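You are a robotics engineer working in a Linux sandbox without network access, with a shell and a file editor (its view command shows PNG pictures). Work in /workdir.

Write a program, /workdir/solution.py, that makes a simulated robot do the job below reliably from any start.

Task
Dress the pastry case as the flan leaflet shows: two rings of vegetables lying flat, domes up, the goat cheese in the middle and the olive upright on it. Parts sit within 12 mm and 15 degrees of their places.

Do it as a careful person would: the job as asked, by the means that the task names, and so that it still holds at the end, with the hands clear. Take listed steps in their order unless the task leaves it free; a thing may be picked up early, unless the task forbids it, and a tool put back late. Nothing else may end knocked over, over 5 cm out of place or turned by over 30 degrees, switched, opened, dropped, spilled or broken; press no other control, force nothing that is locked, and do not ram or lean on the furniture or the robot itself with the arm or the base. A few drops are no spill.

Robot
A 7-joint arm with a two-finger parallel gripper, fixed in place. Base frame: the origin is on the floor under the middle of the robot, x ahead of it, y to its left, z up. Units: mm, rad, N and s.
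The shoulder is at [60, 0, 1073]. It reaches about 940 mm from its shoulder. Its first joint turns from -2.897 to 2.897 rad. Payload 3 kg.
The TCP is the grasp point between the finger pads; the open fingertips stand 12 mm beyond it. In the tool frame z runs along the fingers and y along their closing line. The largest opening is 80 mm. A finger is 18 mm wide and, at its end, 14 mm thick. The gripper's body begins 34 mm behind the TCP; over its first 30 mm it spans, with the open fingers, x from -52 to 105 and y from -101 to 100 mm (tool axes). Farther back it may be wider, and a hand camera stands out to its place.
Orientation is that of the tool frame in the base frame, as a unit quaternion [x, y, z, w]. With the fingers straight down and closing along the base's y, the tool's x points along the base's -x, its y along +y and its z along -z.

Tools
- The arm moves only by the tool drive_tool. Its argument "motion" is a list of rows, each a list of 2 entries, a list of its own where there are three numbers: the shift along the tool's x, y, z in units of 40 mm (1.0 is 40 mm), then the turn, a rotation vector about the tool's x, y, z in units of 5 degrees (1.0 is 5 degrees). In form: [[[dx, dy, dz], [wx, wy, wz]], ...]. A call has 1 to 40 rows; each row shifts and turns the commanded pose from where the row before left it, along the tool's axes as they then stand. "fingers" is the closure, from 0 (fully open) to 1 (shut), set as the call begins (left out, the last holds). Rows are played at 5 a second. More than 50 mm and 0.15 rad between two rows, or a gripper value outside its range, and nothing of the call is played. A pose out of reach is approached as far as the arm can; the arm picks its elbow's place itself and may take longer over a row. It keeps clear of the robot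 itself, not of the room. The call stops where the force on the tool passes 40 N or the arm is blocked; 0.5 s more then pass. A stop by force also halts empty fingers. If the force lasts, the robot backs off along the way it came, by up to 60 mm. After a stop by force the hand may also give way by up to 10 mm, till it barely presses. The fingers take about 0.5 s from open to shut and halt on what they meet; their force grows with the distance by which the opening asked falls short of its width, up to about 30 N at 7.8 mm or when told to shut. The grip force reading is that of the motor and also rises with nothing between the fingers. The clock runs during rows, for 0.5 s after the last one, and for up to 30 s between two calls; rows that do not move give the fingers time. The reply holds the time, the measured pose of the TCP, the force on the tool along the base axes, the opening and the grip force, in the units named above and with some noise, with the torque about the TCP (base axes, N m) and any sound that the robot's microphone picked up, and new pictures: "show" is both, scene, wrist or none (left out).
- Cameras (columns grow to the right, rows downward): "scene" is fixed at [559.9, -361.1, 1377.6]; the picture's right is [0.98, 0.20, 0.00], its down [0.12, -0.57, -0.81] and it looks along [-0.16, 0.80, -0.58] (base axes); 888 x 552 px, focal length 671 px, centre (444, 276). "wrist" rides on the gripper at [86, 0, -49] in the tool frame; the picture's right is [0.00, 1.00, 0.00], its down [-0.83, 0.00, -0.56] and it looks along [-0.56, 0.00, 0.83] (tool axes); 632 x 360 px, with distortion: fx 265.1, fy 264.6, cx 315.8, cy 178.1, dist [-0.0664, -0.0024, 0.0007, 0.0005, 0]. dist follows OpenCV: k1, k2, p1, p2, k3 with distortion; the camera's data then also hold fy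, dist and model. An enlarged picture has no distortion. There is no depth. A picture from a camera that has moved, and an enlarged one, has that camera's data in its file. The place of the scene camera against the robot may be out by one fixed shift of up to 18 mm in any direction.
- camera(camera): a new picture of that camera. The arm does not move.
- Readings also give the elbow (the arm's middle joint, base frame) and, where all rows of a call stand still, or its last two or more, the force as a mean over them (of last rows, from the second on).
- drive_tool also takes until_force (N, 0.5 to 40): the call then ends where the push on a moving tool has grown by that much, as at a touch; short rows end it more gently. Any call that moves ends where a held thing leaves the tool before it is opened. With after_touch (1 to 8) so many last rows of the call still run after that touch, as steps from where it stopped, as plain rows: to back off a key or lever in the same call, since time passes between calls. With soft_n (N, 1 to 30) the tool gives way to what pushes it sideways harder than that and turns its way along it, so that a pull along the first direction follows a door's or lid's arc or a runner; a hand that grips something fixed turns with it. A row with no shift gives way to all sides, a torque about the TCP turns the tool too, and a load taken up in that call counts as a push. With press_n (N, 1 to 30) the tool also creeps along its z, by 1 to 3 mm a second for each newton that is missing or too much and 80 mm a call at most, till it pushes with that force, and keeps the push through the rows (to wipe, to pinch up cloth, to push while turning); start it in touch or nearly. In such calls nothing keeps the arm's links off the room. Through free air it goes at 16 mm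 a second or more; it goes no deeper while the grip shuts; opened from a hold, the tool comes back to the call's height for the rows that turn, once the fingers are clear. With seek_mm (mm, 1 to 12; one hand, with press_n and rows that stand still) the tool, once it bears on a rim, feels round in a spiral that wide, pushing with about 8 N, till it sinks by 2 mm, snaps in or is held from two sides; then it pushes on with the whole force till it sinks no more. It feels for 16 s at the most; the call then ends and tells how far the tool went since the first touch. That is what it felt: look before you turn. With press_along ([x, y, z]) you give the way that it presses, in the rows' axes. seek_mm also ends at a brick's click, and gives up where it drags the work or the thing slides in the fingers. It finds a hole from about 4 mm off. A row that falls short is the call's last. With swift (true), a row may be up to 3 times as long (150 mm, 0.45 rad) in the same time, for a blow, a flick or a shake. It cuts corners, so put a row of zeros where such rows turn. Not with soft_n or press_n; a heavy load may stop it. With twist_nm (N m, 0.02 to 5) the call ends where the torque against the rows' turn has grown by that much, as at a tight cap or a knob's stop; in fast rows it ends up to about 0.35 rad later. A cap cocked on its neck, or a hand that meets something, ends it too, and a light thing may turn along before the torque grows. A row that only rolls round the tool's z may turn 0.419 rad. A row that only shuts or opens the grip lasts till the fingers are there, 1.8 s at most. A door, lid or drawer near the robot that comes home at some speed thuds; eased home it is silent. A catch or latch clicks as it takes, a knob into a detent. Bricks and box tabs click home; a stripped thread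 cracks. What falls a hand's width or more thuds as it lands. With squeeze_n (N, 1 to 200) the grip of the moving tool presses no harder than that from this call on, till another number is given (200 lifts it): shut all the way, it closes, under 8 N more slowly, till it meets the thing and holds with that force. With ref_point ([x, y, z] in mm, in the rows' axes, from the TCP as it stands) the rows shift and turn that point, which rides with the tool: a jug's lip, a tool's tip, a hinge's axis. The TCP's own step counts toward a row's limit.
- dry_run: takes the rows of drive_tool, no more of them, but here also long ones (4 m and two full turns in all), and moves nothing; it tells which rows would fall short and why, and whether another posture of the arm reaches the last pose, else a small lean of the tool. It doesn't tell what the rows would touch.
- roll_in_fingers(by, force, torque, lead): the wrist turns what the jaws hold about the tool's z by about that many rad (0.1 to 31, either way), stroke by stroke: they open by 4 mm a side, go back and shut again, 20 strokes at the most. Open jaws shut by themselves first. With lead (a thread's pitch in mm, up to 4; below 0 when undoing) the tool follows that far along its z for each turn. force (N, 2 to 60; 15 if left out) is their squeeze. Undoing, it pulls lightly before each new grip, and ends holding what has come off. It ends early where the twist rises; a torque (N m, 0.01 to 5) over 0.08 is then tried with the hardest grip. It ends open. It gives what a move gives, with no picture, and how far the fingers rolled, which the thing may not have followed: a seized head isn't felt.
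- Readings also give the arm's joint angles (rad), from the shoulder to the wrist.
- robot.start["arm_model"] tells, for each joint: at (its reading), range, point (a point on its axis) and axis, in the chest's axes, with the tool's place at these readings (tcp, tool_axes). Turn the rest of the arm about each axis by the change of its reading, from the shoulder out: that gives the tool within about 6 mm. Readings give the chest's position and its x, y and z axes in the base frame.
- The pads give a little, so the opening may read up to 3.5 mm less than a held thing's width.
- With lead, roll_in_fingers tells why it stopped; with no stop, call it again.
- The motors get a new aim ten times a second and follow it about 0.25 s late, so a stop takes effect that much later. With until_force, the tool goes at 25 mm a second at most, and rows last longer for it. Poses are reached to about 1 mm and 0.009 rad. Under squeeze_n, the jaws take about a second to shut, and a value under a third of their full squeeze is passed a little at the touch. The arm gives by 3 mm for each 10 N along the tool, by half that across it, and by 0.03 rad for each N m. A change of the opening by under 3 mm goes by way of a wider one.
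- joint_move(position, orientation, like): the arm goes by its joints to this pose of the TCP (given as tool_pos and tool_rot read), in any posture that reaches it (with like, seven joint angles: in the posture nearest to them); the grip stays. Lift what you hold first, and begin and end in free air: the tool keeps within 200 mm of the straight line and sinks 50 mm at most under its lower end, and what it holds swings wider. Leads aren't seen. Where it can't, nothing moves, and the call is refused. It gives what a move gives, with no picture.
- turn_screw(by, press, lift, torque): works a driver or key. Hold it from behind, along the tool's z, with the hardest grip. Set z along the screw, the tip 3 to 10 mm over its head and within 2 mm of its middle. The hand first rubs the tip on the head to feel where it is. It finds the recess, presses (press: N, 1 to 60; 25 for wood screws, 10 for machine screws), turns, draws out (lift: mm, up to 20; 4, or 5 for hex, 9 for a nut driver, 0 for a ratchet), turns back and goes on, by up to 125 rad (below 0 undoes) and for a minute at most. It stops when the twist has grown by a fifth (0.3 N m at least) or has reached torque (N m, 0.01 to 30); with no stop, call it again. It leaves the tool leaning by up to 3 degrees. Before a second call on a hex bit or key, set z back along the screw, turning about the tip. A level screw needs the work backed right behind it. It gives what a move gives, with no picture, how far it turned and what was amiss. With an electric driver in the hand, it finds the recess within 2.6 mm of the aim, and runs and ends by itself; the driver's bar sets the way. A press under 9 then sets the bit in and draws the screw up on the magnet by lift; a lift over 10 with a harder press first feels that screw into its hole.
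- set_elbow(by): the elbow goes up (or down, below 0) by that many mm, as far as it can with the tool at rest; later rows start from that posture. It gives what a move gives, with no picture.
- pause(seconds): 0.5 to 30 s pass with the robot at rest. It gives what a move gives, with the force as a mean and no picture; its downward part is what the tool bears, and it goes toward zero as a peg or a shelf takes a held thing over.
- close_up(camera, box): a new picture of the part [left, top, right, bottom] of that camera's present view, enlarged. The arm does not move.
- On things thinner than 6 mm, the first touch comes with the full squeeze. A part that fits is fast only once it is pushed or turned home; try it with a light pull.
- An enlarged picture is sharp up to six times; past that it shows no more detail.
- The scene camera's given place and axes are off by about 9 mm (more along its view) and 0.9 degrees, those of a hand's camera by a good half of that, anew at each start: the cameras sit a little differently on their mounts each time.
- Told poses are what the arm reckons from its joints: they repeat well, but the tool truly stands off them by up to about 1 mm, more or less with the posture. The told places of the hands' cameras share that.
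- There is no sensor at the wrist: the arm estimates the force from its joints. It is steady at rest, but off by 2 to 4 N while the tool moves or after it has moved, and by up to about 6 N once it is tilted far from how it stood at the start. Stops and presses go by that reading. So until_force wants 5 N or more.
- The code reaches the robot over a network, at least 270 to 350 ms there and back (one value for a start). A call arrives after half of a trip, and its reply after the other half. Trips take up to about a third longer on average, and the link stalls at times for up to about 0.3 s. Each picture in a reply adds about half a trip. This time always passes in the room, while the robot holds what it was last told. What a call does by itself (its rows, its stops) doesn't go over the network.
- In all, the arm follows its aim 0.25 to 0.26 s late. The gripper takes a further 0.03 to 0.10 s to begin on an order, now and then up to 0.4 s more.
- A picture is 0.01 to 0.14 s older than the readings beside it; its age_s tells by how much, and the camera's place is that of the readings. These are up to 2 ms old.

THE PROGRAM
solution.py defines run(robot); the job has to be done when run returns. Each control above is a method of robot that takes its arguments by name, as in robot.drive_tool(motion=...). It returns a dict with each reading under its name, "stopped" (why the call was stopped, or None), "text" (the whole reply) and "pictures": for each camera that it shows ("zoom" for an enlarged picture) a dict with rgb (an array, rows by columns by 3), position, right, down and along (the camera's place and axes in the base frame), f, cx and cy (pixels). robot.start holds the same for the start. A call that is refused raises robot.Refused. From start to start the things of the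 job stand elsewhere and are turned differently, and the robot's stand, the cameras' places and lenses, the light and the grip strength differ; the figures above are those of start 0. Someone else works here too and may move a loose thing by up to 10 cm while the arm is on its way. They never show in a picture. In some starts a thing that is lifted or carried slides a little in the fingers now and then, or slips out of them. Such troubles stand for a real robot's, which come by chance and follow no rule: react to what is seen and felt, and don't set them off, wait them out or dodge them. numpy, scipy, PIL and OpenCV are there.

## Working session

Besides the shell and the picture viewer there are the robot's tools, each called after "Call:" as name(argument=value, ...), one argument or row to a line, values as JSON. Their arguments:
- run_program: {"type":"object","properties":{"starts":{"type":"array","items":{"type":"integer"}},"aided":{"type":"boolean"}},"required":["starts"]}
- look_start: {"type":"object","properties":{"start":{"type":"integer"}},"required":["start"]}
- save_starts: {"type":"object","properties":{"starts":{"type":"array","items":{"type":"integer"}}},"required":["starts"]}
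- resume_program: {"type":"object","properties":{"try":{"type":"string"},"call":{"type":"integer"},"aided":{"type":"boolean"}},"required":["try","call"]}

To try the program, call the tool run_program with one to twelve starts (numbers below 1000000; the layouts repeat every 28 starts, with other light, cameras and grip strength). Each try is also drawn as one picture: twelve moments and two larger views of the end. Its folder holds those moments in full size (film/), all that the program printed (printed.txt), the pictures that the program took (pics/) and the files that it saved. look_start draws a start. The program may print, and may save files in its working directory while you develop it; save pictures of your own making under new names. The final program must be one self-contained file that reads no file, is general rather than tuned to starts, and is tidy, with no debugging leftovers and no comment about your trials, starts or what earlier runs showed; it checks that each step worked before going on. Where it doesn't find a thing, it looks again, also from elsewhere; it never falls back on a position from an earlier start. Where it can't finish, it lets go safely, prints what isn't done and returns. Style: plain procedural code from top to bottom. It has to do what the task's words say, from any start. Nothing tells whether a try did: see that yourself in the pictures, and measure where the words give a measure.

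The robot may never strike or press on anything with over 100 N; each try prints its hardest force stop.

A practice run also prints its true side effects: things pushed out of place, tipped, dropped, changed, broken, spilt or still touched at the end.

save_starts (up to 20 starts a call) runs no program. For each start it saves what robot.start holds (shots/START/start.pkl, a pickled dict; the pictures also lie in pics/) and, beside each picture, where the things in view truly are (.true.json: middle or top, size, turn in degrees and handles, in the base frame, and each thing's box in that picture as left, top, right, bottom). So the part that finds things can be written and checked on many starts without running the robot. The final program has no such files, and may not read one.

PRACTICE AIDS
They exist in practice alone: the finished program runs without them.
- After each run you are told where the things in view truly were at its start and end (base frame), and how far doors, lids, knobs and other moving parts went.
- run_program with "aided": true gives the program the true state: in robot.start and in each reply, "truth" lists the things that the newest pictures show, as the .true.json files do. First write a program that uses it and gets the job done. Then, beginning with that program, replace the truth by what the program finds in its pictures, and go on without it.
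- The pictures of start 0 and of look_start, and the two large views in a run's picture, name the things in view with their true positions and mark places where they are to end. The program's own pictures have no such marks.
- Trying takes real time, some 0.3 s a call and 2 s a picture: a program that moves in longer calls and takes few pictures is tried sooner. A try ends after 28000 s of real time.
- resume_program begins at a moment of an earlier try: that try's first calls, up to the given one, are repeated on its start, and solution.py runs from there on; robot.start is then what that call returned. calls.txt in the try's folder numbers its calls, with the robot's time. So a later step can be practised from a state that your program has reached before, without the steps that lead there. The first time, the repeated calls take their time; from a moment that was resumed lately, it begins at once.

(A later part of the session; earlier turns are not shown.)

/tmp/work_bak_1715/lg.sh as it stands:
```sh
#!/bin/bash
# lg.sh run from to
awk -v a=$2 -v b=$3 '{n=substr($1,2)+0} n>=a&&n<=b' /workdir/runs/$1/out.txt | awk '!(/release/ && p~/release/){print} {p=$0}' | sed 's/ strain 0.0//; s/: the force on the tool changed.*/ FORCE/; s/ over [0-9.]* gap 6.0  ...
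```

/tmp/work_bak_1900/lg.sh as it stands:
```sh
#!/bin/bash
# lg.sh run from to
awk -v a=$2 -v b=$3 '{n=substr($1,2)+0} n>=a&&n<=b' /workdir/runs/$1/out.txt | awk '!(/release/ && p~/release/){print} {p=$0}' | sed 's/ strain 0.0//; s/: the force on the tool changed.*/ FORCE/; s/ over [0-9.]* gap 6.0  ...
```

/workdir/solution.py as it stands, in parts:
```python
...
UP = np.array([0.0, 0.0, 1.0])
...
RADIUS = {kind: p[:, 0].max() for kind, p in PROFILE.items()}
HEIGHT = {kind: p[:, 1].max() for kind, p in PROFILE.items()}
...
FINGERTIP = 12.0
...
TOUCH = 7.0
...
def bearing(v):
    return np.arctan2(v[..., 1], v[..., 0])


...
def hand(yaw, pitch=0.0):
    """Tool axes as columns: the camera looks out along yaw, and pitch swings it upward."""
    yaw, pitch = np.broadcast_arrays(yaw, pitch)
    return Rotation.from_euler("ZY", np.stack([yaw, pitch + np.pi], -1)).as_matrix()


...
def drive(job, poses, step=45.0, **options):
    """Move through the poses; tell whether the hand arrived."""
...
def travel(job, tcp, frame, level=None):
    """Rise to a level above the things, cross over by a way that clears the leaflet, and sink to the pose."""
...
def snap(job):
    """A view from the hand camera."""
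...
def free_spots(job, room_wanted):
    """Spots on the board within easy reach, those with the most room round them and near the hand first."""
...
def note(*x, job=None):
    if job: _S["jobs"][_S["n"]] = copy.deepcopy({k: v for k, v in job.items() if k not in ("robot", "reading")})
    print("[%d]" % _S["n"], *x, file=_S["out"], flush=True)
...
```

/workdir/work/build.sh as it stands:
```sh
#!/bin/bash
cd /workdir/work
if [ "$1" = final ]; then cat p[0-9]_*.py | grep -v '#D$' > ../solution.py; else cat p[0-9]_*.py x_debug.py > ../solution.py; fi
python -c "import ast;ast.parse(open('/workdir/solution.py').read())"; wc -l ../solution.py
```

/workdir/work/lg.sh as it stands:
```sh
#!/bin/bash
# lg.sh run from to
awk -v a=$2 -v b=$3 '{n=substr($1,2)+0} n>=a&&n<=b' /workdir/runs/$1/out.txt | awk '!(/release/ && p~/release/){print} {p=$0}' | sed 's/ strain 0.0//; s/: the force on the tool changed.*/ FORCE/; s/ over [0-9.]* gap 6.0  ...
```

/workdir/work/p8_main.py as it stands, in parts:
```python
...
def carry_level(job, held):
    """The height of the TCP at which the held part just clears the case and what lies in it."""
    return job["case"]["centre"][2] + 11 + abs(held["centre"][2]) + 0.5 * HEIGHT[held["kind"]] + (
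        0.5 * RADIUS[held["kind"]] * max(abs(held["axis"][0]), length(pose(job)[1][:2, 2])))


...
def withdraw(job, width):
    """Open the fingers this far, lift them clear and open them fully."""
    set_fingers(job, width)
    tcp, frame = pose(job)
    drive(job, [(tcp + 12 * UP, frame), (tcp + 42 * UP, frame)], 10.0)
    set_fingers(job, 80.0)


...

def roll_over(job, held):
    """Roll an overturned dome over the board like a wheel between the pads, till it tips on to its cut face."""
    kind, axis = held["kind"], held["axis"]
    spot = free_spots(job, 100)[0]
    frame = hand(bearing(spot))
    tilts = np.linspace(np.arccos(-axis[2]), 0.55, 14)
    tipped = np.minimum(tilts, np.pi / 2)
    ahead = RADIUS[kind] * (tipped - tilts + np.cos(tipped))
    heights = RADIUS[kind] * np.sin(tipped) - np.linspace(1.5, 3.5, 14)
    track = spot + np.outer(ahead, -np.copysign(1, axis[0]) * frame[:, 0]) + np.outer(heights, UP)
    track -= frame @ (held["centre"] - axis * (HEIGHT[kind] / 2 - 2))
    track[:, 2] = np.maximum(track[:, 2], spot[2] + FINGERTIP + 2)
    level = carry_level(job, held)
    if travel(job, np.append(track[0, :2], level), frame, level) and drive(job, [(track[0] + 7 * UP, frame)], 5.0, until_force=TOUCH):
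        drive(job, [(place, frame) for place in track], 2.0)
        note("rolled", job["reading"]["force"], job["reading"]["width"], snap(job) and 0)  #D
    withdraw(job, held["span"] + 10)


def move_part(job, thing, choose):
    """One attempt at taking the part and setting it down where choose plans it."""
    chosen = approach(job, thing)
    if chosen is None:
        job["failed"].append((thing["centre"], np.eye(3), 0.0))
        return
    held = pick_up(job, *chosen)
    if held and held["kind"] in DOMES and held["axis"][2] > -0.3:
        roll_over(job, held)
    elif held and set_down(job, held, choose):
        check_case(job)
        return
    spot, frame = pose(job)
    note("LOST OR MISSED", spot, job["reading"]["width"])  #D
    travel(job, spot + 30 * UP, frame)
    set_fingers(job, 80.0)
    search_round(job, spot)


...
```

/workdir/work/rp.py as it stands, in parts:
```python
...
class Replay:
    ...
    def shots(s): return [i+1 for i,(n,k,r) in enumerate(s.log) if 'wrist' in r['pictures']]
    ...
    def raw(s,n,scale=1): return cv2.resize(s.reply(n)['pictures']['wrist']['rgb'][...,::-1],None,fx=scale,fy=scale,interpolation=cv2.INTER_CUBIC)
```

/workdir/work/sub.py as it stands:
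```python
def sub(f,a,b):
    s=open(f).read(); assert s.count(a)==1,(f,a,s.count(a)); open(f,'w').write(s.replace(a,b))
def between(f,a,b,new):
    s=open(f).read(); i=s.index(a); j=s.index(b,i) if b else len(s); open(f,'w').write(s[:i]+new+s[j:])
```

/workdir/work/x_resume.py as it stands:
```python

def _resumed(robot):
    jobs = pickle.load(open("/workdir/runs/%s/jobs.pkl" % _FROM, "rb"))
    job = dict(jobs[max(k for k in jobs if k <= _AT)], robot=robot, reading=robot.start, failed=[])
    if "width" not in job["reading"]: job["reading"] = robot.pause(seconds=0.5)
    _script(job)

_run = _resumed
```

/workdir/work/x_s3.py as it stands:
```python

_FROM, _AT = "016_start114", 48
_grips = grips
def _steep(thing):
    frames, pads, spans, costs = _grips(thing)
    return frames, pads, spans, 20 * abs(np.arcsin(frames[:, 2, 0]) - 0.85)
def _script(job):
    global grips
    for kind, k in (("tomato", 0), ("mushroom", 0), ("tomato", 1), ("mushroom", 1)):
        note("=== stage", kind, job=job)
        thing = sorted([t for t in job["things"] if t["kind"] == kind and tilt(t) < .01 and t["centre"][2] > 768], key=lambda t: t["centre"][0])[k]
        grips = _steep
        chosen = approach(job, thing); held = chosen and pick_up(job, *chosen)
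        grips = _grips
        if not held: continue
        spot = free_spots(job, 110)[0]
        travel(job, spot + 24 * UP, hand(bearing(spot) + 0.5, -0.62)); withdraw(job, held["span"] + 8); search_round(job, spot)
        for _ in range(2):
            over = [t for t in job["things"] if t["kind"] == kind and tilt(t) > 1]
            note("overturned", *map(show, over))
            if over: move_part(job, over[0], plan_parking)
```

Call:
resume_program(
  try="016_start114",
  call=48,
)

```text
start 114: the program crashed; ended at 675 s after 228 calls; force stops 1, the hardest at 40 N; side effects: none; picture: runs/017_start114/film.png
truly, at the start (base frame, mm): pastry case middle [509.0, 382.0, 775.0], turned -45.0 degrees; tomato half middle [291.0, 448.0, 772.0], turned 141.0 degrees; courgette round middle [224.0, 503.0, 770.0], turned 93.0 degrees; aubergine round middle [766.0, 407.0, 758.0], turned 143.0 degrees; tomato half middle [555.0, 612.0, 760.0], turned -17.0 degrees; courgette round middle [239.0, 401.0, 765.0], turned 67.0 degrees; aubergine round middle [608.0, 180.0, 770.0], turned 123.0 degrees; tomato half middle [399.0, 559.0, 772.0], turned 86.0 degrees; courgette round middle [335.0, 615.0, 770.0], turned -22.0 degrees; aubergine round middle [827.0, 122.0, 770.0], turned 33.0 degrees; tomato half middle [449.0, 605.0, 772.0], turned -38.0 degrees; courgette round middle [384.0, 656.0, 770.0], turned 136.0 degrees; aubergine round middle [689.0, 472.0, 758.0], turned -131.0 degrees; onion round middle [684.0, 54.0, 770.0], turned -19.0 degrees; mushroom cap middle [290.0, 352.0, 766.0], turned -41.0 degrees; onion round middle [568.0, 73.0, 765.0], turned -141.0 degrees
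truly, at the end (base frame, mm): pastry case middle [509.0, 382.0, 775.0], turned -45.0 degrees; tomato half middle [228.0, 651.0, 772.0], turned -102.0 degrees; courgette round middle [223.0, 502.0, 770.0], turned 93.0 degrees; aubergine round middle [766.0, 407.0, 758.0], turned 143.0 degrees; tomato half middle [555.0, 612.0, 760.0], turned -17.0 degrees; courgette round middle [238.0, 401.0, 765.0], turned 66.0 degrees; aubergine round middle [608.0, 180.0, 770.0], turned 123.0 degrees; tomato half middle [399.0, 559.0, 772.0], turned 86.0 degrees; courgette round middle [335.0, 615.0, 770.0], turned -22.0 degrees; aubergine round middle [827.0, 122.0, 770.0], turned 33.0 degrees; tomato half middle [160.0, 565.0, 772.0], turned 59.0 degrees; courgette round middle [384.0, 656.0, 770.0], turned 136.0 degrees; aubergine round middle [689.0, 472.0, 758.0], turned -131.0 degrees; onion round middle [684.0, 54.0, 770.0], turned -19.0 degrees; mushroom cap middle [290.0, 352.0, 766.0], turned -41.0 degrees; onion round middle [568.0, 73.0, 765.0], turned -141.0 degrees
Traceback (most recent call last):
  File "solution.py", line 1564, in run
    try: _run(_Robot(robot))
         ~~~~^^^^^^^^^^^^^^^
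  File "solution.py", line 1573, in _resumed
    _script(job)
    ~~~~~~~^^^^^
  File "solution.py", line 1586, in _script
    thing = sorted([t for t in job["things"] if t["kind"] == kind and tilt(t) < .01 and t["centre"][2] > 768], key=lambda t: t["centre"][0])[k]
            ~~~~~~~~~~~~~~~~~~~~~~~~~~~~~~~~~~~~~~~~~~~~~~~~~~~~~~~~~~~~~~~~~~~~~~~~~~~~~~~~~~~~~~~~~~~~~~~~~~~~~~~~~~~~~~~~~~~~~~~~~~~~~~~~^^^
IndexError: list index out of range
```

```bash
cd /workdir/work && ./lg.sh 017_start114 0 400 130 | grep -v "] case\|in case\|release" | awk '!(/grip/ && p~/grip/){print} {p=$0}'; cat > e59.py <<'E'
from rp import *
import sys
R=Replay(sys.argv[1]); ns=[int(l[1:l.index(']')]) for l in open(R.dir+'/out.txt') if '] rolled' in l]
ims=[]
for n in ns:
    m=max(k for k in R.shots() if k<n)
    ims.append(np.vstack([R.raw(k)[160:360,200:430] for k in (m,n)]))
cv2.imwrite('t.png',np.hstack(ims))
E
rm -f t.png; python e59.py 017_start114
```

```text
[0] === stage tomato
[0] grip tom(290,448,772.3|0|0.96) cost 0.8 yaw 82 lean 40
[8] shut 35.6 15.0 [-3.5, 0.6, 0.8]
[10] held 0.73 -> 0.72 [ 1.6 -0.   9.4] [-0.3  0.   0.1] turn 2
[11] drive 16 [-0.2 -0.6  7. ] stopped in row 16: the force on the tool passed its limit at 40 N (the readings are from after the 
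[22] searched [218.6 626.3 761.8] tom(398,558,772.3|0|0.93) mus(338,494,770.8|0|0.93) cou(383,655,770.3|0|0.93) cou(223,502,770.3|
[22] overturned tom(220,604,772.6|177|0.63)
[22] grip tom(220,604,772.6|177|0.63) cost -4.8 yaw 137 lean 3
[30] shut 38.0 3.6 [-1.9, 0.1, -0.2]
[32] held 0.58 -> 0.79 [ 0.3  0.  15.6] [0.3 0.  0.9] turn -5
[35] drive 35 [0.8 1.  3.4] None
[36] rolled [1.1, 1.3, 6.4] 36.6 0
[38] drive 6 [-0.9 -0.8 -3.2] None
[39] LOST OR MISSED [213.  610.5 818.2] 79.5
[49] searched [213.  610.5 761.8] tom(398,558,772.3|0|0.93) mus(338,494,770.8|0|0.93) cou(383,655,770.3|0|0.94) cou(334,614,770.3|
[49] overturned tom(219,626,773.2|175|0.88)
[49] grip tom(219,626,773.2|175|0.88) cost -4.8 yaw 142 lean 4
[57] shut 37.0 4.0 [0.2, -0.1, 0.8]
[59] held 0.63 -> 0.81 [ 0.1 -0.  15.1] [0.2 0.  0.8] turn -4
[62] drive 35 [-0.4 -0.4  2.1] None
[63] rolled [-1.0, -0.3, 7.2] 37.0 0
[65] drive 6 [ 0.3 -0.6 -2.7] None
[66] LOST OR MISSED [223.9 641.8 817.1] 79.9
[76] searched [223.9 641.8 761.8] tom(398,558,772.3|0|0.93) mus(338,494,770.8|0|0.93) cou(383,655,770.3|0|0.93) cou(223,502,770.3|
[76] === stage mushroom
[76] grip mus(338,494,770.8|0|0.93) cost 0.2 yaw 135 lean 48
[84] shut 30.7 4.0 [-2.1, 1.3, -0.5]
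[86] held 0.47 -> 0.75 [ 0.2 -0.   9.3] [1.5 0.  2.7] turn -18
[98] searched [317.3 498.8 761.8] tom(449,605,772.3|0|0.95) tom(218,629,773.4|176|0.79) tom(398,558,772.3|0|0.97) cou(383,655,770.
[98] overturned mus(313,480,770.8|176|0.77)
[98] grip mus(313,480,770.8|176|0.77) cost -4.7 yaw 133 lean 3
[106] shut 32.0 3.8 [-0.5, 0.0, 0.5]
[108] held 0.85 -> 0.91 [-0.3 -0.  14.5] [-0.   0.   0.3] turn -1
[112] rolled [-0.5, 0.9, 4.0] 31.7 0
[115] LOST OR MISSED [309.6 485.8 817.5] 79.9
[125] searched [309.6 485.8 761.8] tom(449,605,772.3|0|0.95) tom(218,629,773.4|176|0.79) cou(383,655,770.3|0|0.95) tom(398,558,772
[125] overturned mus(311,490,770.9|171|0.76)
[125] grip mus(311,490,770.9|171|0.76) cost -4.3 yaw 50 lean 8
[133] shut 31.4 4.8 [-0.4, -0.2, 0.4]
[135] held 0.47 -> 0.61 [-0.5 -0.  14. ] [-0.6 -0.  -0.7] turn -5
[138] drive 31 [0.7 1.  1.7] None
[139] rolled [0.3, 2.1, 4.4] 31.4 0
[141] drive 6 [-0.5 -1.  -2.7] None
[142] LOST OR MISSED [309.2 485.5 818. ] 79.9
[152] searched [309.2 485.5 761.8] tom(449,605,772.3|0|0.95) tom(218,629,773.4|176|0.79) cou(383,655,770.3|0|0.95) tom(398,558,772
[152] === stage tomato
[152] grip tom(449,605,772.3|0|0.95) cost 0.9 yaw 172 lean 40
[160] shut 37.6 4.1 [-2.6, 0.5, 0.2]
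[162] held 0.65 -> 0.70 [ 1.6 -0.   8.2] [-0.3  0.   0.3] turn 4
[165] drive 6 [ 0.3  0.2 -2. ] None
[167] drive 11 [-0.2 -2.2 -0.6] None
[169] drive 16 [-0.1  0.7 -2.6] None
[174] searched [161.9 569.9 761.8] cou(238,401,765.9|23|0.87) mus(314,494,770.8|177|0.69) cou(334,614,770.3|0|0.93) tom(218,629,77
[174] overturned tom(218,629,773.2|177|0.91) tom(159,543,773.4|179|0.75)
[174] grip tom(218,629,773.2|177|0.91) cost -4.6 yaw 137 lean 3
[182] shut 37.6 4.4 [-0.5, 0.8, 0.1]
[184] held 0.63 -> 0.83 [ 0.4 -0.  15.5] [0.3 0.  0.8] turn -5
[187] drive 35 [-0.2  0.8  2.4] None
[188] rolled [-0.7, 1.6, 6.7] 37.6 0
[190] drive 6 [-0.7 -0.5 -3.2] None
[191] LOST OR MISSED [223.4 642.9 816.8] 79.9
[201] searched [223.4 642.9 761.8] mus(314,494,770.8|177|0.69) tom(398,558,772.3|0|0.89) cou(223,502,770.3|0|0.94) cou(383,655,770
[201] overturned tom(159,544,773.4|178|0.92)
[201] grip tom(159,544,773.4|178|0.92) cost -4.7 yaw 136 lean 2
[209] shut 37.6 2.9 [-1.4, -0.9, 0.3]
[211] held 0.73 -> 0.85 [ 0.1 -0.  15.6] [-0.   0.   0.4] turn -4
[215] rolled [-1.9, 0.2, 3.9] 37.0 0
[218] LOST OR MISSED [157.4 553.3 818. ] 79.9
[223] drive 12 [ 0.3  1.9 -2. ] None
[228] searched [157.4 553.3 761.8] cou(238,401,765.9|23|0.87) cou(334,614,770.3|0|0.88) tom(227,651,772.3|0|0.96) mus(312,495,773.
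[228] === stage mushroom
[228] cpu 94.39578635000001
```

View /workdir/work/t.png

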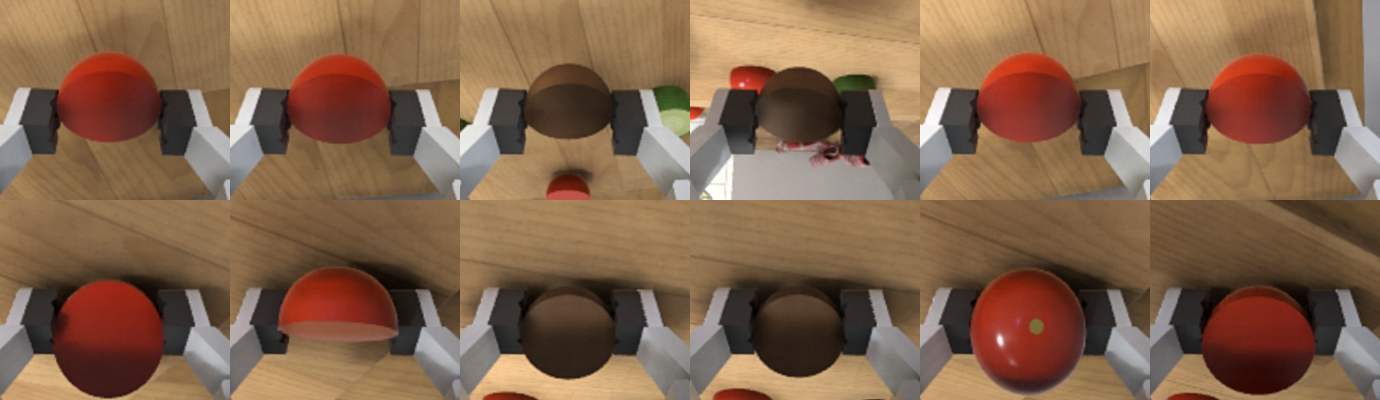

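```bash
cd /workdir/work && python - <<'E'
from sub import *
between('p8_main.py','def roll_over','def move_part','''def roll_over(job, held):
    """Roll an overturned dome over the board like a wheel between the pads, till it tips on to its cut face."""
    kind, spot = held["kind"], free_spots(job, 110)[0]
    frame, level = hand(bearing(spot)), carry_level(job, held)
    stroke = -np.copysign(3.6 * RADIUS[kind], held["axis"][0]) * frame[:, 0]
    hub = held["centre"] - held["axis"] * (HEIGHT[kind] / 2 - 2)
    start = spot - stroke / 2 + (RADIUS[kind] - 2.5) * UP - frame @ hub
    end = spot + stroke / 2 + (FINGERTIP + 2) * UP
    start[2] = max(start[2], end[2])
    if travel(job, np.append(start[:2], level), frame, level) and drive(job, [(start + 7 * UP, frame)], 5.0, until_force=TOUCH):
        drive(job, [(start, frame), (end, frame)], 2.5)
        note("rolled", job["reading"]["force"], job["reading"]["width"], snap(job) and 0)  #D
    withdraw(job, held["span"] + 10)


''')
sub('x_s3.py','''(("tomato", 0), ("mushroom", 0), ("tomato", 1), ("mushroom", 1))''','''(("tomato", 0), ("mushroom", 0), ("tomato", -1), ("mushroom", -1), ("mushroom", 0), ("tomato", 0))''')
sub('x_s3.py','spot + 24 * UP','spot + 30 * UP')
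sub('x_s3.py','''t["centre"][2] > 768], key=lambda t: t["centre"][0])[k]''','''t["centre"][2] > 768], key=lambda t: t["centre"][0])
        if not thing: continue
        thing = thing[k]''')
E
./build.sh && cat x_resume.py x_s3.py >> ../solution.py
```

```text
1563 ../solution.py
```

Call:
resume_program(
  try="016_start114",
  call=48,
)

```text
start 114: the program ran to its end; ended at 860 s after 304 calls; force stops 0; side effects: none; picture: runs/018_start114/film.png
truly, at the start (base frame, mm): pastry case middle [509.0, 382.0, 775.0], turned -45.0 degrees; tomato half middle [291.0, 448.0, 772.0], turned 141.0 degrees; courgette round middle [224.0, 503.0, 770.0], turned 93.0 degrees; aubergine round middle [766.0, 407.0, 758.0], turned 143.0 degrees; tomato half middle [555.0, 612.0, 760.0], turned -17.0 degrees; courgette round middle [239.0, 401.0, 765.0], turned 67.0 degrees; aubergine round middle [608.0, 180.0, 770.0], turned 123.0 degrees; tomato half middle [399.0, 559.0, 772.0], turned 86.0 degrees; courgette round middle [335.0, 615.0, 770.0], turned -22.0 degrees; aubergine round middle [827.0, 122.0, 770.0], turned 33.0 degrees; tomato half middle [449.0, 605.0, 772.0], turned -38.0 degrees; courgette round middle [384.0, 656.0, 770.0], turned 136.0 degrees; aubergine round middle [689.0, 472.0, 758.0], turned -131.0 degrees; onion round middle [684.0, 54.0, 770.0], turned -19.0 degrees; mushroom cap middle [290.0, 352.0, 766.0], turned -41.0 degrees; onion round middle [568.0, 73.0, 765.0], turned -141.0 degrees
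truly, at the end (base frame, mm): pastry case middle [509.0, 382.0, 775.0], turned -45.0 degrees; tomato half middle [163.0, 574.0, 772.0], turned -179.0 degrees; courgette round middle [223.0, 501.0, 770.0], turned 93.0 degrees; aubergine round middle [766.0, 407.0, 758.0], turned 143.0 degrees; tomato half middle [555.0, 612.0, 760.0], turned -17.0 degrees; courgette round middle [238.0, 401.0, 765.0], turned 66.0 degrees; aubergine round middle [608.0, 180.0, 770.0], turned 123.0 degrees; tomato half middle [399.0, 559.0, 772.0], turned 86.0 degrees; courgette round middle [335.0, 615.0, 770.0], turned -22.0 degrees; aubergine round middle [827.0, 122.0, 770.0], turned 33.0 degrees; tomato half middle [247.0, 626.0, 772.0], turned -67.0 degrees; courgette round middle [384.0, 656.0, 770.0], turned 136.0 degrees; aubergine round middle [689.0, 472.0, 758.0], turned -131.0 degrees; onion round middle [684.0, 54.0, 770.0], turned -19.0 degrees; mushroom cap middle [290.0, 352.0, 766.0], turned -41.0 degrees; onion round middle [568.0, 73.0, 765.0], turned -141.0 degrees
```

```bash
cd /workdir/work && grep "stage\|overturned\|rolled" ../runs/018_start114/out.txt | cut -c1-100; rm -f t.png; python e59.py 018_start114
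```

```text
[0] === stage tomato
[22] overturned tom(221,605,773.5|177|0.65)
[36] rolled [-1.1, 0.7, 1.9] 37.0 0
[49] overturned tom(218,626,772.8|178|0.78)
[63] rolled [0.0, 1.1, 0.7] 37.6 0
[76] === stage mushroom
[98] overturned mus(312,481,771.0|178|0.73)
[112] rolled [-0.1, 2.7, 6.1] 31.0 0
[125] overturned mus(309,486,770.8|178|0.74)
[139] rolled [-0.5, 0.8, 4.1] 31.7 0
[152] === stage tomato
[174] overturned tom(283,544,773.0|178|0.80)
[188] rolled [-0.9, 0.4, 5.8] 37.0 0
[201] overturned tom(274,570,773.1|177|0.78)
[215] rolled [-1.7, 0.9, 1.9] 37.3 0
[228] === stage mushroom
[228] === stage mushroom
[228] === stage tomato
[250] overturned tom(265,551,773.1|175|0.86) tom(183,563,773.0|176|0.63)
[264] rolled [-0.8, 0.2, 2.7] 37.0 0
[277] overturned tom(183,564,774.0|176|0.93) tom(246,625,773.2|178|0.82)
[291] rolled [0.4, 1.6, 2.3] 37.3 0
```

View /workdir/work/t.png

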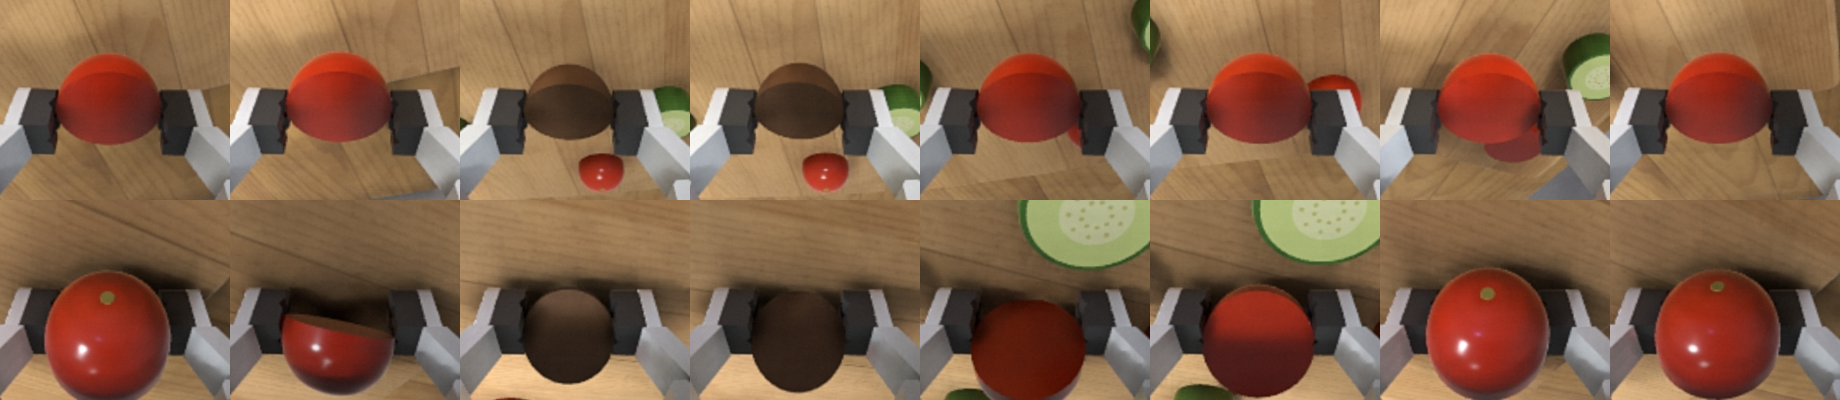

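```bash
cd /workdir/work && wc -l p*.py && cat build.sh && cat p1_head.py p2_see.py
```

```text
  152 p1_head.py
  251 p2_see.py
   86 p3_cal.py
   95 p4_room.py
  176 p5_parts.py
  161 p6_arm.py
  144 p7_plan.py
  471 p8_main.py
    1 prof.py
 1537 total
#!/bin/bash
cd /workdir/work
if [ "$1" = final ]; then cat p[0-9]_*.py | grep -v '#D$' > ../solution.py; else cat p[0-9]_*.py x_debug.py > ../solution.py; fi
python -c "import ast;ast.parse(open('/workdir/solution.py').read())"; wc -l ../solution.py
"""Dress the pastry case as the flan leaflet shows. Lengths are in mm, angles in rad."""
import cv2
import numpy as np
from scipy import ndimage, optimize
from scipy.spatial.transform import Rotation

UP = np.array([0.0, 0.0, 1.0])

# ---------------------------------------------------------------- the things

# The leaflet's steps: kind, ring radius, angles in degrees (90 is the far side).
RECIPE = [("tomato", 96.0, (0, 90, 180, 270)),
          ("courgette", 96.0, (30, 120, 210, 300)),
          ("aubergine", 96.0, (60, 150, 240, 330)),
          ("onion", 49.5, (90, 210, 330)),
          ("mushroom", 49.5, (30, 150, 270)),
          ("cheese", 0.0, (0,)),
          ("olive", 0.0, (0,))]
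COUNT = {kind: len(angles) for kind, _, angles in RECIPE}
# The inner ring is laid a little wide, so that the fingers can bring the cheese in.
FINGER_ROOM = {"onion": 2.5, "mushroom": 2.5}
DOMES = ("tomato", "mushroom")


def disc(radius, height):
    return np.array([(radius - 0.9, 0), (radius, 0.9), (radius, height - 0.9), (radius - 0.9, height)])


def dome(radius, height, skirt):
    t = np.linspace(0, 1.5, 9)
    return np.vstack([(radius, 0), np.c_[radius * np.cos(t), skirt + (height - skirt) * np.sin(t)]])


# Every part is a solid of revolution: (radius, height) pairs from its underside up. The case is its rim.
PROFILE = {"tomato": dome(20, 21, 4), "courgette": disc(19, 17), "aubergine": disc(20, 17),
           "onion": disc(17, 17), "mushroom": dome(17, 18, 3), "cheese": disc(20, 16),
           "olive": np.array([(5.0, 0), (8.5, 5), (8.5, 15), (5.0, 20)]),
           "case": np.array([(134.0, 0.0)])}
RADIUS = {kind: p[:, 0].max() for kind, p in PROFILE.items()}
HEIGHT = {kind: p[:, 1].max() for kind, p in PROFILE.items()}
FACE_RADIUS = {"courgette": 17.3, "aubergine": 18.2, "onion": 16.0, "cheese": 19.7}
# Sheen makes a thing look smaller than it is, by this much all round.
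SHEEN = {"tomato": 0.45, "courgette": 0.35, "aubergine": 0.45, "onion": 0.65, "cheese": 0.3, "olive": 0.7}
# The mix of brightness, redness and blueness in which a thing, or its cut face, stands out from what is round it.
CONTRAST = {"tomato": (0, 0.8, 0), "courgette": (-0.35, -1.3, -0.8), "aubergine": (-0.6, 0.8, 0.6),
            "onion": (-0.25, 1.0, 0.8), "mushroom": (-0.6, 1.4, 1.2), "cheese": (-0.3, -0.7, 2.0),
            "olive": (-0.4, 0, 0.2), "case": (0.3, -3.0, -1.6)}
FACE_CONTRAST = {"courgette": (0.8, 0, 0), "aubergine": (0.8, 0, 0), "onion": (0.6, 0, 0.6),
                 "cheese": (0.7, -0.5, 1.2)}
# The redness and blueness of the table's wood, by which each camera's colour cast is evened out.
WOOD = np.array([0.255, -0.38])
CASE_WALL = np.array([(118.0, -26.0), (137.0, -26.0), (137.0, 0.0), (127.5, 0.0)])
RIM_OVER_FILLING = 17.0
FILLING_OVER_BOARD = 9.0
BOARD_SIZE = (857.0, 327.0)
BOARD_THICKNESS = 12.0
LEAFLET_WIDTH = 426.0
LEAFLET_LEAN = np.radians(30)

# ---------------------------------------------------------------- the robot

SHOULDER = np.array([60.0, 0.0, 1073.0])
UPPER_ARM, FOREARM = 326.6, 392.8
CAMERA_AT = np.array([86.0, 0.2, -49.2])
CAMERA_AXES = np.array([[0, 1, 0], [-0.8269, 0, -0.5623], [-0.5623, 0, 0.8269]])
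FINGERTIP = 12.0
STILL = [[0, 0, 0], [0, 0, 0]]
SQUEEZE = 4.0
TOUCH = 7.0


# ---------------------------------------------------------------- geometry

def unit(v):
    return v / (np.linalg.norm(v, axis=-1, keepdims=True) + 1e-12)


def turn(rotvec):
    return Rotation.from_rotvec(rotvec).as_matrix()


def heading(angle):
    return np.stack([np.cos(angle), np.sin(angle), np.zeros_like(angle)], -1)


def bearing(v):
    return np.arctan2(v[..., 1], v[..., 0])


def wrap(angle):
    return (angle + np.pi) % (2 * np.pi) - np.pi


def length(v):
    return np.linalg.norm(v, axis=-1)


def combinations(*choices):
    """Every combination of the choices, as one flat array for each."""
    return [column.ravel() for column in np.meshgrid(*choices, indexing="ij")]


def angle_between(a, b):
    return np.arccos(np.clip(np.sum(a * b, axis=-1), -1, 1))


def ramp(x, low, high):
    return np.clip((x - low) / (high - low), 0, 1)


def across(axis):
    """Two unit vectors square to the axis and to each other."""
    x, y, z = axis * (1 if axis[2] >= 0 else -1)
    return np.array([[1 - x * x / (1 + z), -x * y / (1 + z), -x], [-x * y / (1 + z), 1 - y * y / (1 + z), -y]])


def part(kind, centre, axis=UP):
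    return {"kind": kind, "centre": np.array(centre, float), "axis": np.array(axis, float), "score": 0.0}


def surface(thing, count=48):
    """Points on the rings of a thing's profile."""
    profile = PROFILE[thing["kind"]]
    t = np.arange(count) * 2 * np.pi / count
    ring = np.c_[np.cos(t), np.sin(t)] @ across(thing["axis"])
    lift = (profile[:, 1] - HEIGHT[thing["kind"]] / 2)[:, None, None] * thing["axis"]
    return (thing["centre"] + profile[:, 0, None, None] * ring + lift).reshape(-1, 3)


def solid_distance(points, centre, axis, section):
    """Distance from a solid of revolution with this convex, anticlockwise section; below 0 inside."""
    along = (points - centre) @ axis
    radial = np.sqrt(np.maximum(np.sum((points - centre) ** 2, axis=-1) - along ** 2, 0))
    normals = unit(np.roll(section, -1, axis=0) - section)[:, ::-1] * [1, -1]
    return np.max(np.stack([radial, along], -1) @ normals.T - np.sum(normals * section, axis=1), axis=-1)


def thing_distance(points, thing):
    profile = PROFILE[thing["kind"]] - [0, HEIGHT[thing["kind"]] / 2]
    section = np.vstack([(-9, profile[0, 1]), profile, (-9, profile[-1, 1])])
    return solid_distance(points, thing["centre"], thing["axis"], section)


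def overlap(a, b):
    """Whether two parts would take up the same room."""
    def core(thing):
        return np.vstack([thing["centre"], 0.4 * thing["centre"] + 0.6 * surface(thing, 12)])

    return length(a["centre"] - b["centre"]) < 36 and min(
        thing_distance(core(a), b).min(), thing_distance(core(b), a).min()) < -1.0




# ---------------------------------------------------------------- pictures

def make_view(picture, tool=None, width=80.0):
    """A picture with its camera; with the tool's pose, the fingers are masked out."""
    view = {"rgb": cv2.GaussianBlur(picture["rgb"].astype(np.float32), (0, 0), 0.6),
            "told": (np.array(picture["position"], float),
                     Rotation.from_matrix([picture["right"], picture["down"], picture["along"]]).as_matrix()),
            "focal": np.array([picture["f"], picture.get("fy", picture["f"])]),
            "middle": np.array([picture["cx"], picture["cy"]]),
            "dist": picture.get("dist", np.zeros(5)), "tool": tool, "width": width}
    aim_view(view, np.zeros(6))
    return view


def aim_view(view, mount):
    """Correct the camera's told pose by the error of its mount (shift and turn, camera axes)."""
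    place, axes = view["told"]
    view["place"] = place + mount[:3] @ axes
    view["axes"] = turn(mount[3:]).T @ axes
    hidden = np.ones(view["rgb"].shape[:2], np.uint8)
    hidden[2:-2, 2:-2] = 0
    if view["tool"] is not None:
        tcp, frame = view["tool"]
        slack = 1.0 if mount.any() else 8.0
        for side in (-1, 1):
            for sections in (((12, 0, 15), (-6, 0, 15)), ((-6, 8, 16), (-24, 16, 27), (-45, 10, 27))):
                corners = [(x * (10 + slack), side * (view["width"] / 2 + y), z + dz * slack)
                           for z, near, far in sections for y in (near - slack, far + slack)
                           for x in (-1, 1) for dz in (-1, 1)]
                pixels = project(view, tcp + np.array(corners) @ frame.T)
                cv2.fillConvexPoly(hidden, cv2.convexHull(np.rint(pixels).astype(np.int32)), 1)
    view["free"] = 1.0 - hidden.astype(np.float32)


def project(view, points):
    q = (points - view["place"]) @ view["axes"].T
    xy = q[..., :2] / np.maximum(q[..., 2:], 1.0)
    x, y = xy[..., 0], xy[..., 1]
    r2 = np.minimum(x * x + y * y, 3.2)
    k1, k2, p1, p2, _ = view["dist"]
    skew = np.stack([2 * p1 * x * y + p2 * (r2 + 2 * x * x), p1 * (r2 + 2 * y * y) + 2 * p2 * x * y], -1)
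    bent = xy * (1 + k1 * r2 + k2 * r2 * r2)[..., None] + np.clip(skew, -0.02, 0.02)
    return np.clip(bent * view["focal"] + view["middle"], -2000, 3000)


def sample(view, points):
    """Colours at a 2-D array of points in the room, and which of them are in sight."""
    pixels = project(view, points).astype(np.float32)
    return (cv2.remap(view["rgb"], pixels, None, cv2.INTER_LINEAR),
            cv2.remap(view["free"], pixels, None, cv2.INTER_LINEAR) > 0.99)


def shades(rgb):
    """Brightness, redness and blueness of colours, all as logarithms."""
    log = np.log(rgb + 6)
    return np.stack([log[..., 1], log[..., 0] - log[..., 1], log[..., 2] - log[..., 1]], -1)


def balance(views):
    """Even out the colour cast of these views from one camera; return the gains that do it."""
    rgb = np.concatenate([view["rgb"][::3, ::3].reshape(-1, 3) for view in views])
    _, red, blue = shades(rgb).T
    wood = (red - blue > 0.45) & (red > 0.12) & (red < 0.55) & (blue < -0.2) & (abs(rgb.max(-1) - 165) < 80)
    cast = np.median([red[wood], blue[wood]], axis=1) - WOOD if wood.mean() > 0.05 else np.zeros(2)
    gains = np.exp(-np.insert(np.clip(cast, -0.12, 0.12), 1, 0.0)).astype(np.float32)
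    for view in views:
        view["rgb"] *= gains
    return gains


def likeness(kind, rgb):
    """How well each colour could belong to the outside of that kind of thing, from 0 to 1."""
    _, red, blue = np.moveaxis(shades(rgb), -1, 0)
    magenta, peak = red + blue, rgb.max(-1)
    if kind == "tomato":
        return ramp(red, 0.5, 0.8) * ramp(blue, 0.15, -0.05)
    if kind == "courgette":
        return ramp(red, 0.18, 0.03) * ramp(blue, -0.1, -0.3) * ramp(peak, 200, 150)
    if kind == "aubergine":
        purple = ramp(magenta, -0.1, 0.1) * ramp(red, 0.05, 0.2) * ramp(blue, -0.45, -0.25)
        mirrored_filling = ramp(red, -0.02, 0.05) * ramp(red, 0.26, 0.18) * ramp(blue, -0.58, -0.46)
        return np.maximum(purple, 0.7 * mirrored_filling) * ramp(peak, 150, 100)
    if kind == "onion":
        return ramp(magenta, 0.08, 0.25) * ramp(red, 0.03, 0.12) * ramp(blue, -0.25, -0.05) * ramp(peak, 40, 70)
    if kind == "mushroom":
        return ramp(magenta, -0.25, -0.08) * ramp(red, 0.14, 0.24) * ramp(red, 0.72, 0.6) * ramp(blue, 0.02, -0.08)
    if kind == "cheese":
        return ramp(red - blue, 0.6, 0.35) * ramp(abs(magenta), 0.25, 0.15) * ramp(blue, 0.2, 0.1) * ramp(peak, 35, 60)
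    if kind == "olive":
        return ramp(peak, 110, 60) * ramp(blue, -0.45, -0.2) * ramp(red, 0.65, 0.5)
    if kind == "case":
        return ramp(red + 0.55 * blue, 0.04, -0.08) * ramp(peak, 45, 75)
    if kind == "paper":
        return ramp(abs(red), 0.2, 0.12) * ramp(abs(blue), 0.22, 0.12) * ramp(peak, 70, 110)
    return ramp(red, 0.03, 0.08) * ramp(red, 0.65, 0.55) * ramp(blue, -0.03, -0.1) * ramp(red + 0.55 * blue, -0.14, -0.08)


def face_likeness(kind, rgb):
    """The same for the cut face of a round, which glare may turn white."""
    _, red, blue = np.moveaxis(shades(rgb), -1, 0)
    if kind == "courgette":
        colour = ramp(red, 0.2, 0.1) * ramp(blue, -0.08, -0.2)
    elif kind == "aubergine":
        colour = ramp(red, 0.0, 0.08) * ramp(blue, -0.08, -0.2)
    elif kind == "onion":
        colour = ramp(red + blue, 0.04, 0.16) * ramp(blue, -0.12, -0.02)
    else:
        colour = ramp(red - blue, 0.35, 0.22) * ramp(abs(red + blue), 0.2, 0.12)
    return np.maximum(colour * ramp(rgb.max(-1), 50, 80), 0.55 * ramp(rgb.min(-1), 190, 220))


# ---------------------------------------------------------------- fitting outlines

FREE = np.diag([7.0, 7.0, 2.0, 0.11, 0.11, 0.11])
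LEVEL = FREE[:2]


def outline(view, thing):
    """Points on the edges that this camera sees of the thing, their outward directions, and which bound a cut face."""
    kind, count = thing["kind"], 160 if thing["kind"] == "case" else 48
    points = surface(thing, count)
    rays = points - view["place"]
    sight = unit(thing["centre"] - view["place"]) if kind != "case" else -UP
    flat = (rays @ across(sight).T) / np.maximum(rays @ sight, 1.0)[:, None]
    order = cv2.convexHull((flat * 1000).astype(np.float32), returnPoints=False)[:, 0]
    order = np.append(order, order[0])
    run = np.append(0, np.cumsum(length(np.diff(flat[order], axis=0)) + 1e-9))
    at = (np.arange(count) + 0.5) / count * run[-1]
    i = np.searchsorted(run, at) - 1
    tangents = points[order[i + 1]] - points[order[i]]
    spots = points[order[i]] + tangents * ((at - run[i]) / (run[i + 1] - run[i]))[:, None]
    middles = np.tile(thing["centre"], (count, 1))
    cut = np.zeros(count, bool)
    if kind in FACE_RADIUS:
        face = thing["axis"] * -np.sign(thing["axis"] @ sight) * HEIGHT[kind] / 2
        side = (spots - thing["centre"]) @ unit(face) < HEIGHT[kind] / 2 - 2
        ring = FACE_RADIUS[kind] * heading(np.arange(40) * np.pi / 20)[:, :2] @ across(thing["axis"])
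        spots = np.vstack([spots[side], thing["centre"] + face + ring])
        tangents = np.vstack([tangents[side], np.cross(ring, face)])
        middles = np.vstack([middles[side], thing["centre"] + face + 0 * ring])
        cut = np.arange(len(spots)) >= side.sum()
    outward = unit(np.cross(spots - view["place"], tangents))
    return spots, outward * np.sign(np.sum(outward * (spots - middles), axis=1))[:, None], cut


def neighbours(job, thing):
    """The known parts near this one, leaving out an earlier sighting of itself."""
    def beside(other):
        apart = other["centre"] - thing["centre"]
        distinct = abs(apart[2]) > 13 or length(apart) > 0.65 * (RADIUS[other["kind"]] + RADIUS[thing["kind"]])
        return distinct and length(apart) < 65

    return list(filter(beside, job["things"]))


def screened(view, thing, spots):
    """Which of the thing's points lie behind the board, the case's wall or another part."""
    hidden = np.zeros(len(spots), bool)
    job = view.get("job")
    if job is None:
        return hidden
    rays = unit(view["place"] - spots)
    if thing["kind"] == "case":
        tcp, frame = view["tool"]
        return (view["width"] < 60) & (length(np.cross(rays, tcp + 10 * frame[:, 2] - spots)) < 22)
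    steps = spots[:, None] + rays[:, None] * np.arange(3, 60, 3)[:, None]
    hidden |= np.any(steps[..., 2] < ground(job, steps, 1.0) - 2.5, axis=1)
    hidden |= np.any(solid_distance(steps, job["case"]["centre"], UP, CASE_WALL) < -1.0, axis=1)
    for other in neighbours(job, thing):
        hidden |= np.any(thing_distance(steps, other) < 1.0, axis=1)
    return hidden


def backed(view, thing, spots):
    """Which of these points by the thing have another part behind them."""
    steps = spots[:, None] + unit(spots - view["place"])[:, None] * np.arange(0, 36, 5)[:, None]
    behind = np.zeros(len(spots), bool)
    for other in neighbours(view["job"], thing) if "job" in view and thing["kind"] != "case" else ():
        behind |= np.any(thing_distance(steps, other) < 0, axis=1)
    return behind


def pixel_size(view, thing):
    return length(thing["centre"] - view["place"]) / view["focal"][0]


def find_edges(view, thing, reach):
    """Search across the outline for the thing's edges: points, directions, offsets, strengths, how many should show."""
    kind, pixel, (spots, outward, cut) = thing["kind"], pixel_size(view, thing), outline(view, thing)
    # From close by, the onion's outermost ring looks like a part of its skin.
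    inset = SHEEN.get(kind, 0.0) + cut * (kind == "onion") * np.interp(pixel, (0.4, 1.2), (1.1, 0.0))
    spots = spots - inset[:, None] * outward
    step = max(pixel / 2, reach / 24)
    half = int(np.ceil(reach / step)) + 2
    offsets = np.arange(-half, half + 1) * step
    rgb, seen = sample(view, spots[:, None] + np.arange(-half - 6, half + 7)[:, None] * step * outward[:, None])
    tones = shades(rgb)
    signal, colour = tones @ CONTRAST[kind], likeness(kind, rgb)
    if cut.any():
        signal[cut], colour[cut] = tones[cut] @ FACE_CONTRAST[kind], face_likeness(kind, rgb[cut])
    # Against another part, any change of colour counts as an edge.
    crowded = (backed(view, thing, spots + 1.5 * outward) & ~cut)[:, None]
    jump = np.maximum(signal[:, 3:-9] - signal[:, 9:-3], crowded * length((tones[:, 3:-9] - tones[:, 9:-3]) * (0.5, 1, 1)))
    strength = ramp(jump, 0.06, 0.28) * (seen[:, 2:-10] & seen[:, 10:-2]) * np.maximum(colour[:, :-12], colour[:, 3:-9])
    slope = length(rgb[:, 7:-5] - rgb[:, 5:-7]) * (crowded | (signal[:, 5:-7] > signal[:, 7:-5]))
    strength[:, 1:-1] *= (slope[:, 1:-1] >= slope[:, :-2]) & (slope[:, 1:-1] > slope[:, 2:])
    preference = np.exp(-0.5 * (offsets / (half * step)) ** 2) * np.sqrt(slope)
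    best = 1 + np.argmax((strength * preference)[:, 1:-1], axis=1)
    line = np.arange(len(spots))
    before, peak, after = slope[line, best - 1], slope[line, best], slope[line, best + 1]
    found = offsets[best] + step * np.clip((after - before) / (2 * (2 * peak - before - after) + 1e-6), -0.5, 0.5)
    keep = seen[:, half + 2:half + 11].all(axis=1) & ~screened(view, thing, spots)
    # The cheese's white side merges either with its face or, in the shade, with the ground.
    due = np.sum(keep & (cut | (kind != "cheese")))
    return spots[keep], outward[keep], found[keep], ramp(strength[line, best], 0.1, 0.7)[keep], due


def edge_equations(view, thing, reach):
    """Normal equations for the thing's shift and turn, how many of its points lie on edges and how many should."""
    spots, outward, found, strength, due = find_edges(view, thing, reach)
    pixel = pixel_size(view, thing)
    noise = 0.3 + 0.4 * pixel + (1.5 if thing["kind"] == "case" else 0.0)
    weight = strength / (1 + (found / max(reach / 2.5, noise)) ** 2) ** 2 / noise ** 2
    rows = np.c_[outward, np.cross(spots - thing["centre"], outward), found]
    # Blur and sheen shift all edges of one picture alike, so their common offset counts for little.
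    common = weight @ rows
    normal = (rows.T * weight) @ rows - np.outer(common, common) / (weight.sum() + 1 / (0.45 + 0.15 * pixel) ** 2)
    return normal, np.sum(strength * np.exp(-0.5 * (found / (1.5 * noise)) ** 2)), due


def in_sight(view, thing):
    return sample(view, surface(thing, 24)[None])[1].mean() > (0.06 if thing["kind"] == "case" else 0.45)


def fit(views, thing, reaches, freedom):
    """A copy of the thing, moved till its outline lies on the edges; freedom lists the shifts and turns allowed."""
    thing = dict(thing, score=0.0)
    views = sorted((view for view in views if in_sight(view, thing)),
                   key=lambda view: length(view["place"] - thing["centre"]))[:6]
    moved = np.zeros(len(freedom))
    for reach in reaches if views else ():
        normal, agreeing, count = map(sum, zip(*(edge_equations(view, thing, reach) for view in views)))
        step = np.linalg.solve(freedom @ normal[:6, :6] @ freedom.T + np.eye(len(freedom)),
                               freedom @ normal[:6, 6] - moved)
        moved, change = moved + step, step @ freedom
        thing["centre"] = thing["centre"] + change[:3]
        thing["axis"] = turn(np.clip(change[3:], -0.25, 0.25)) @ thing["axis"]
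        thing["score"] = agreeing / max(count, 24)
    return thing
```

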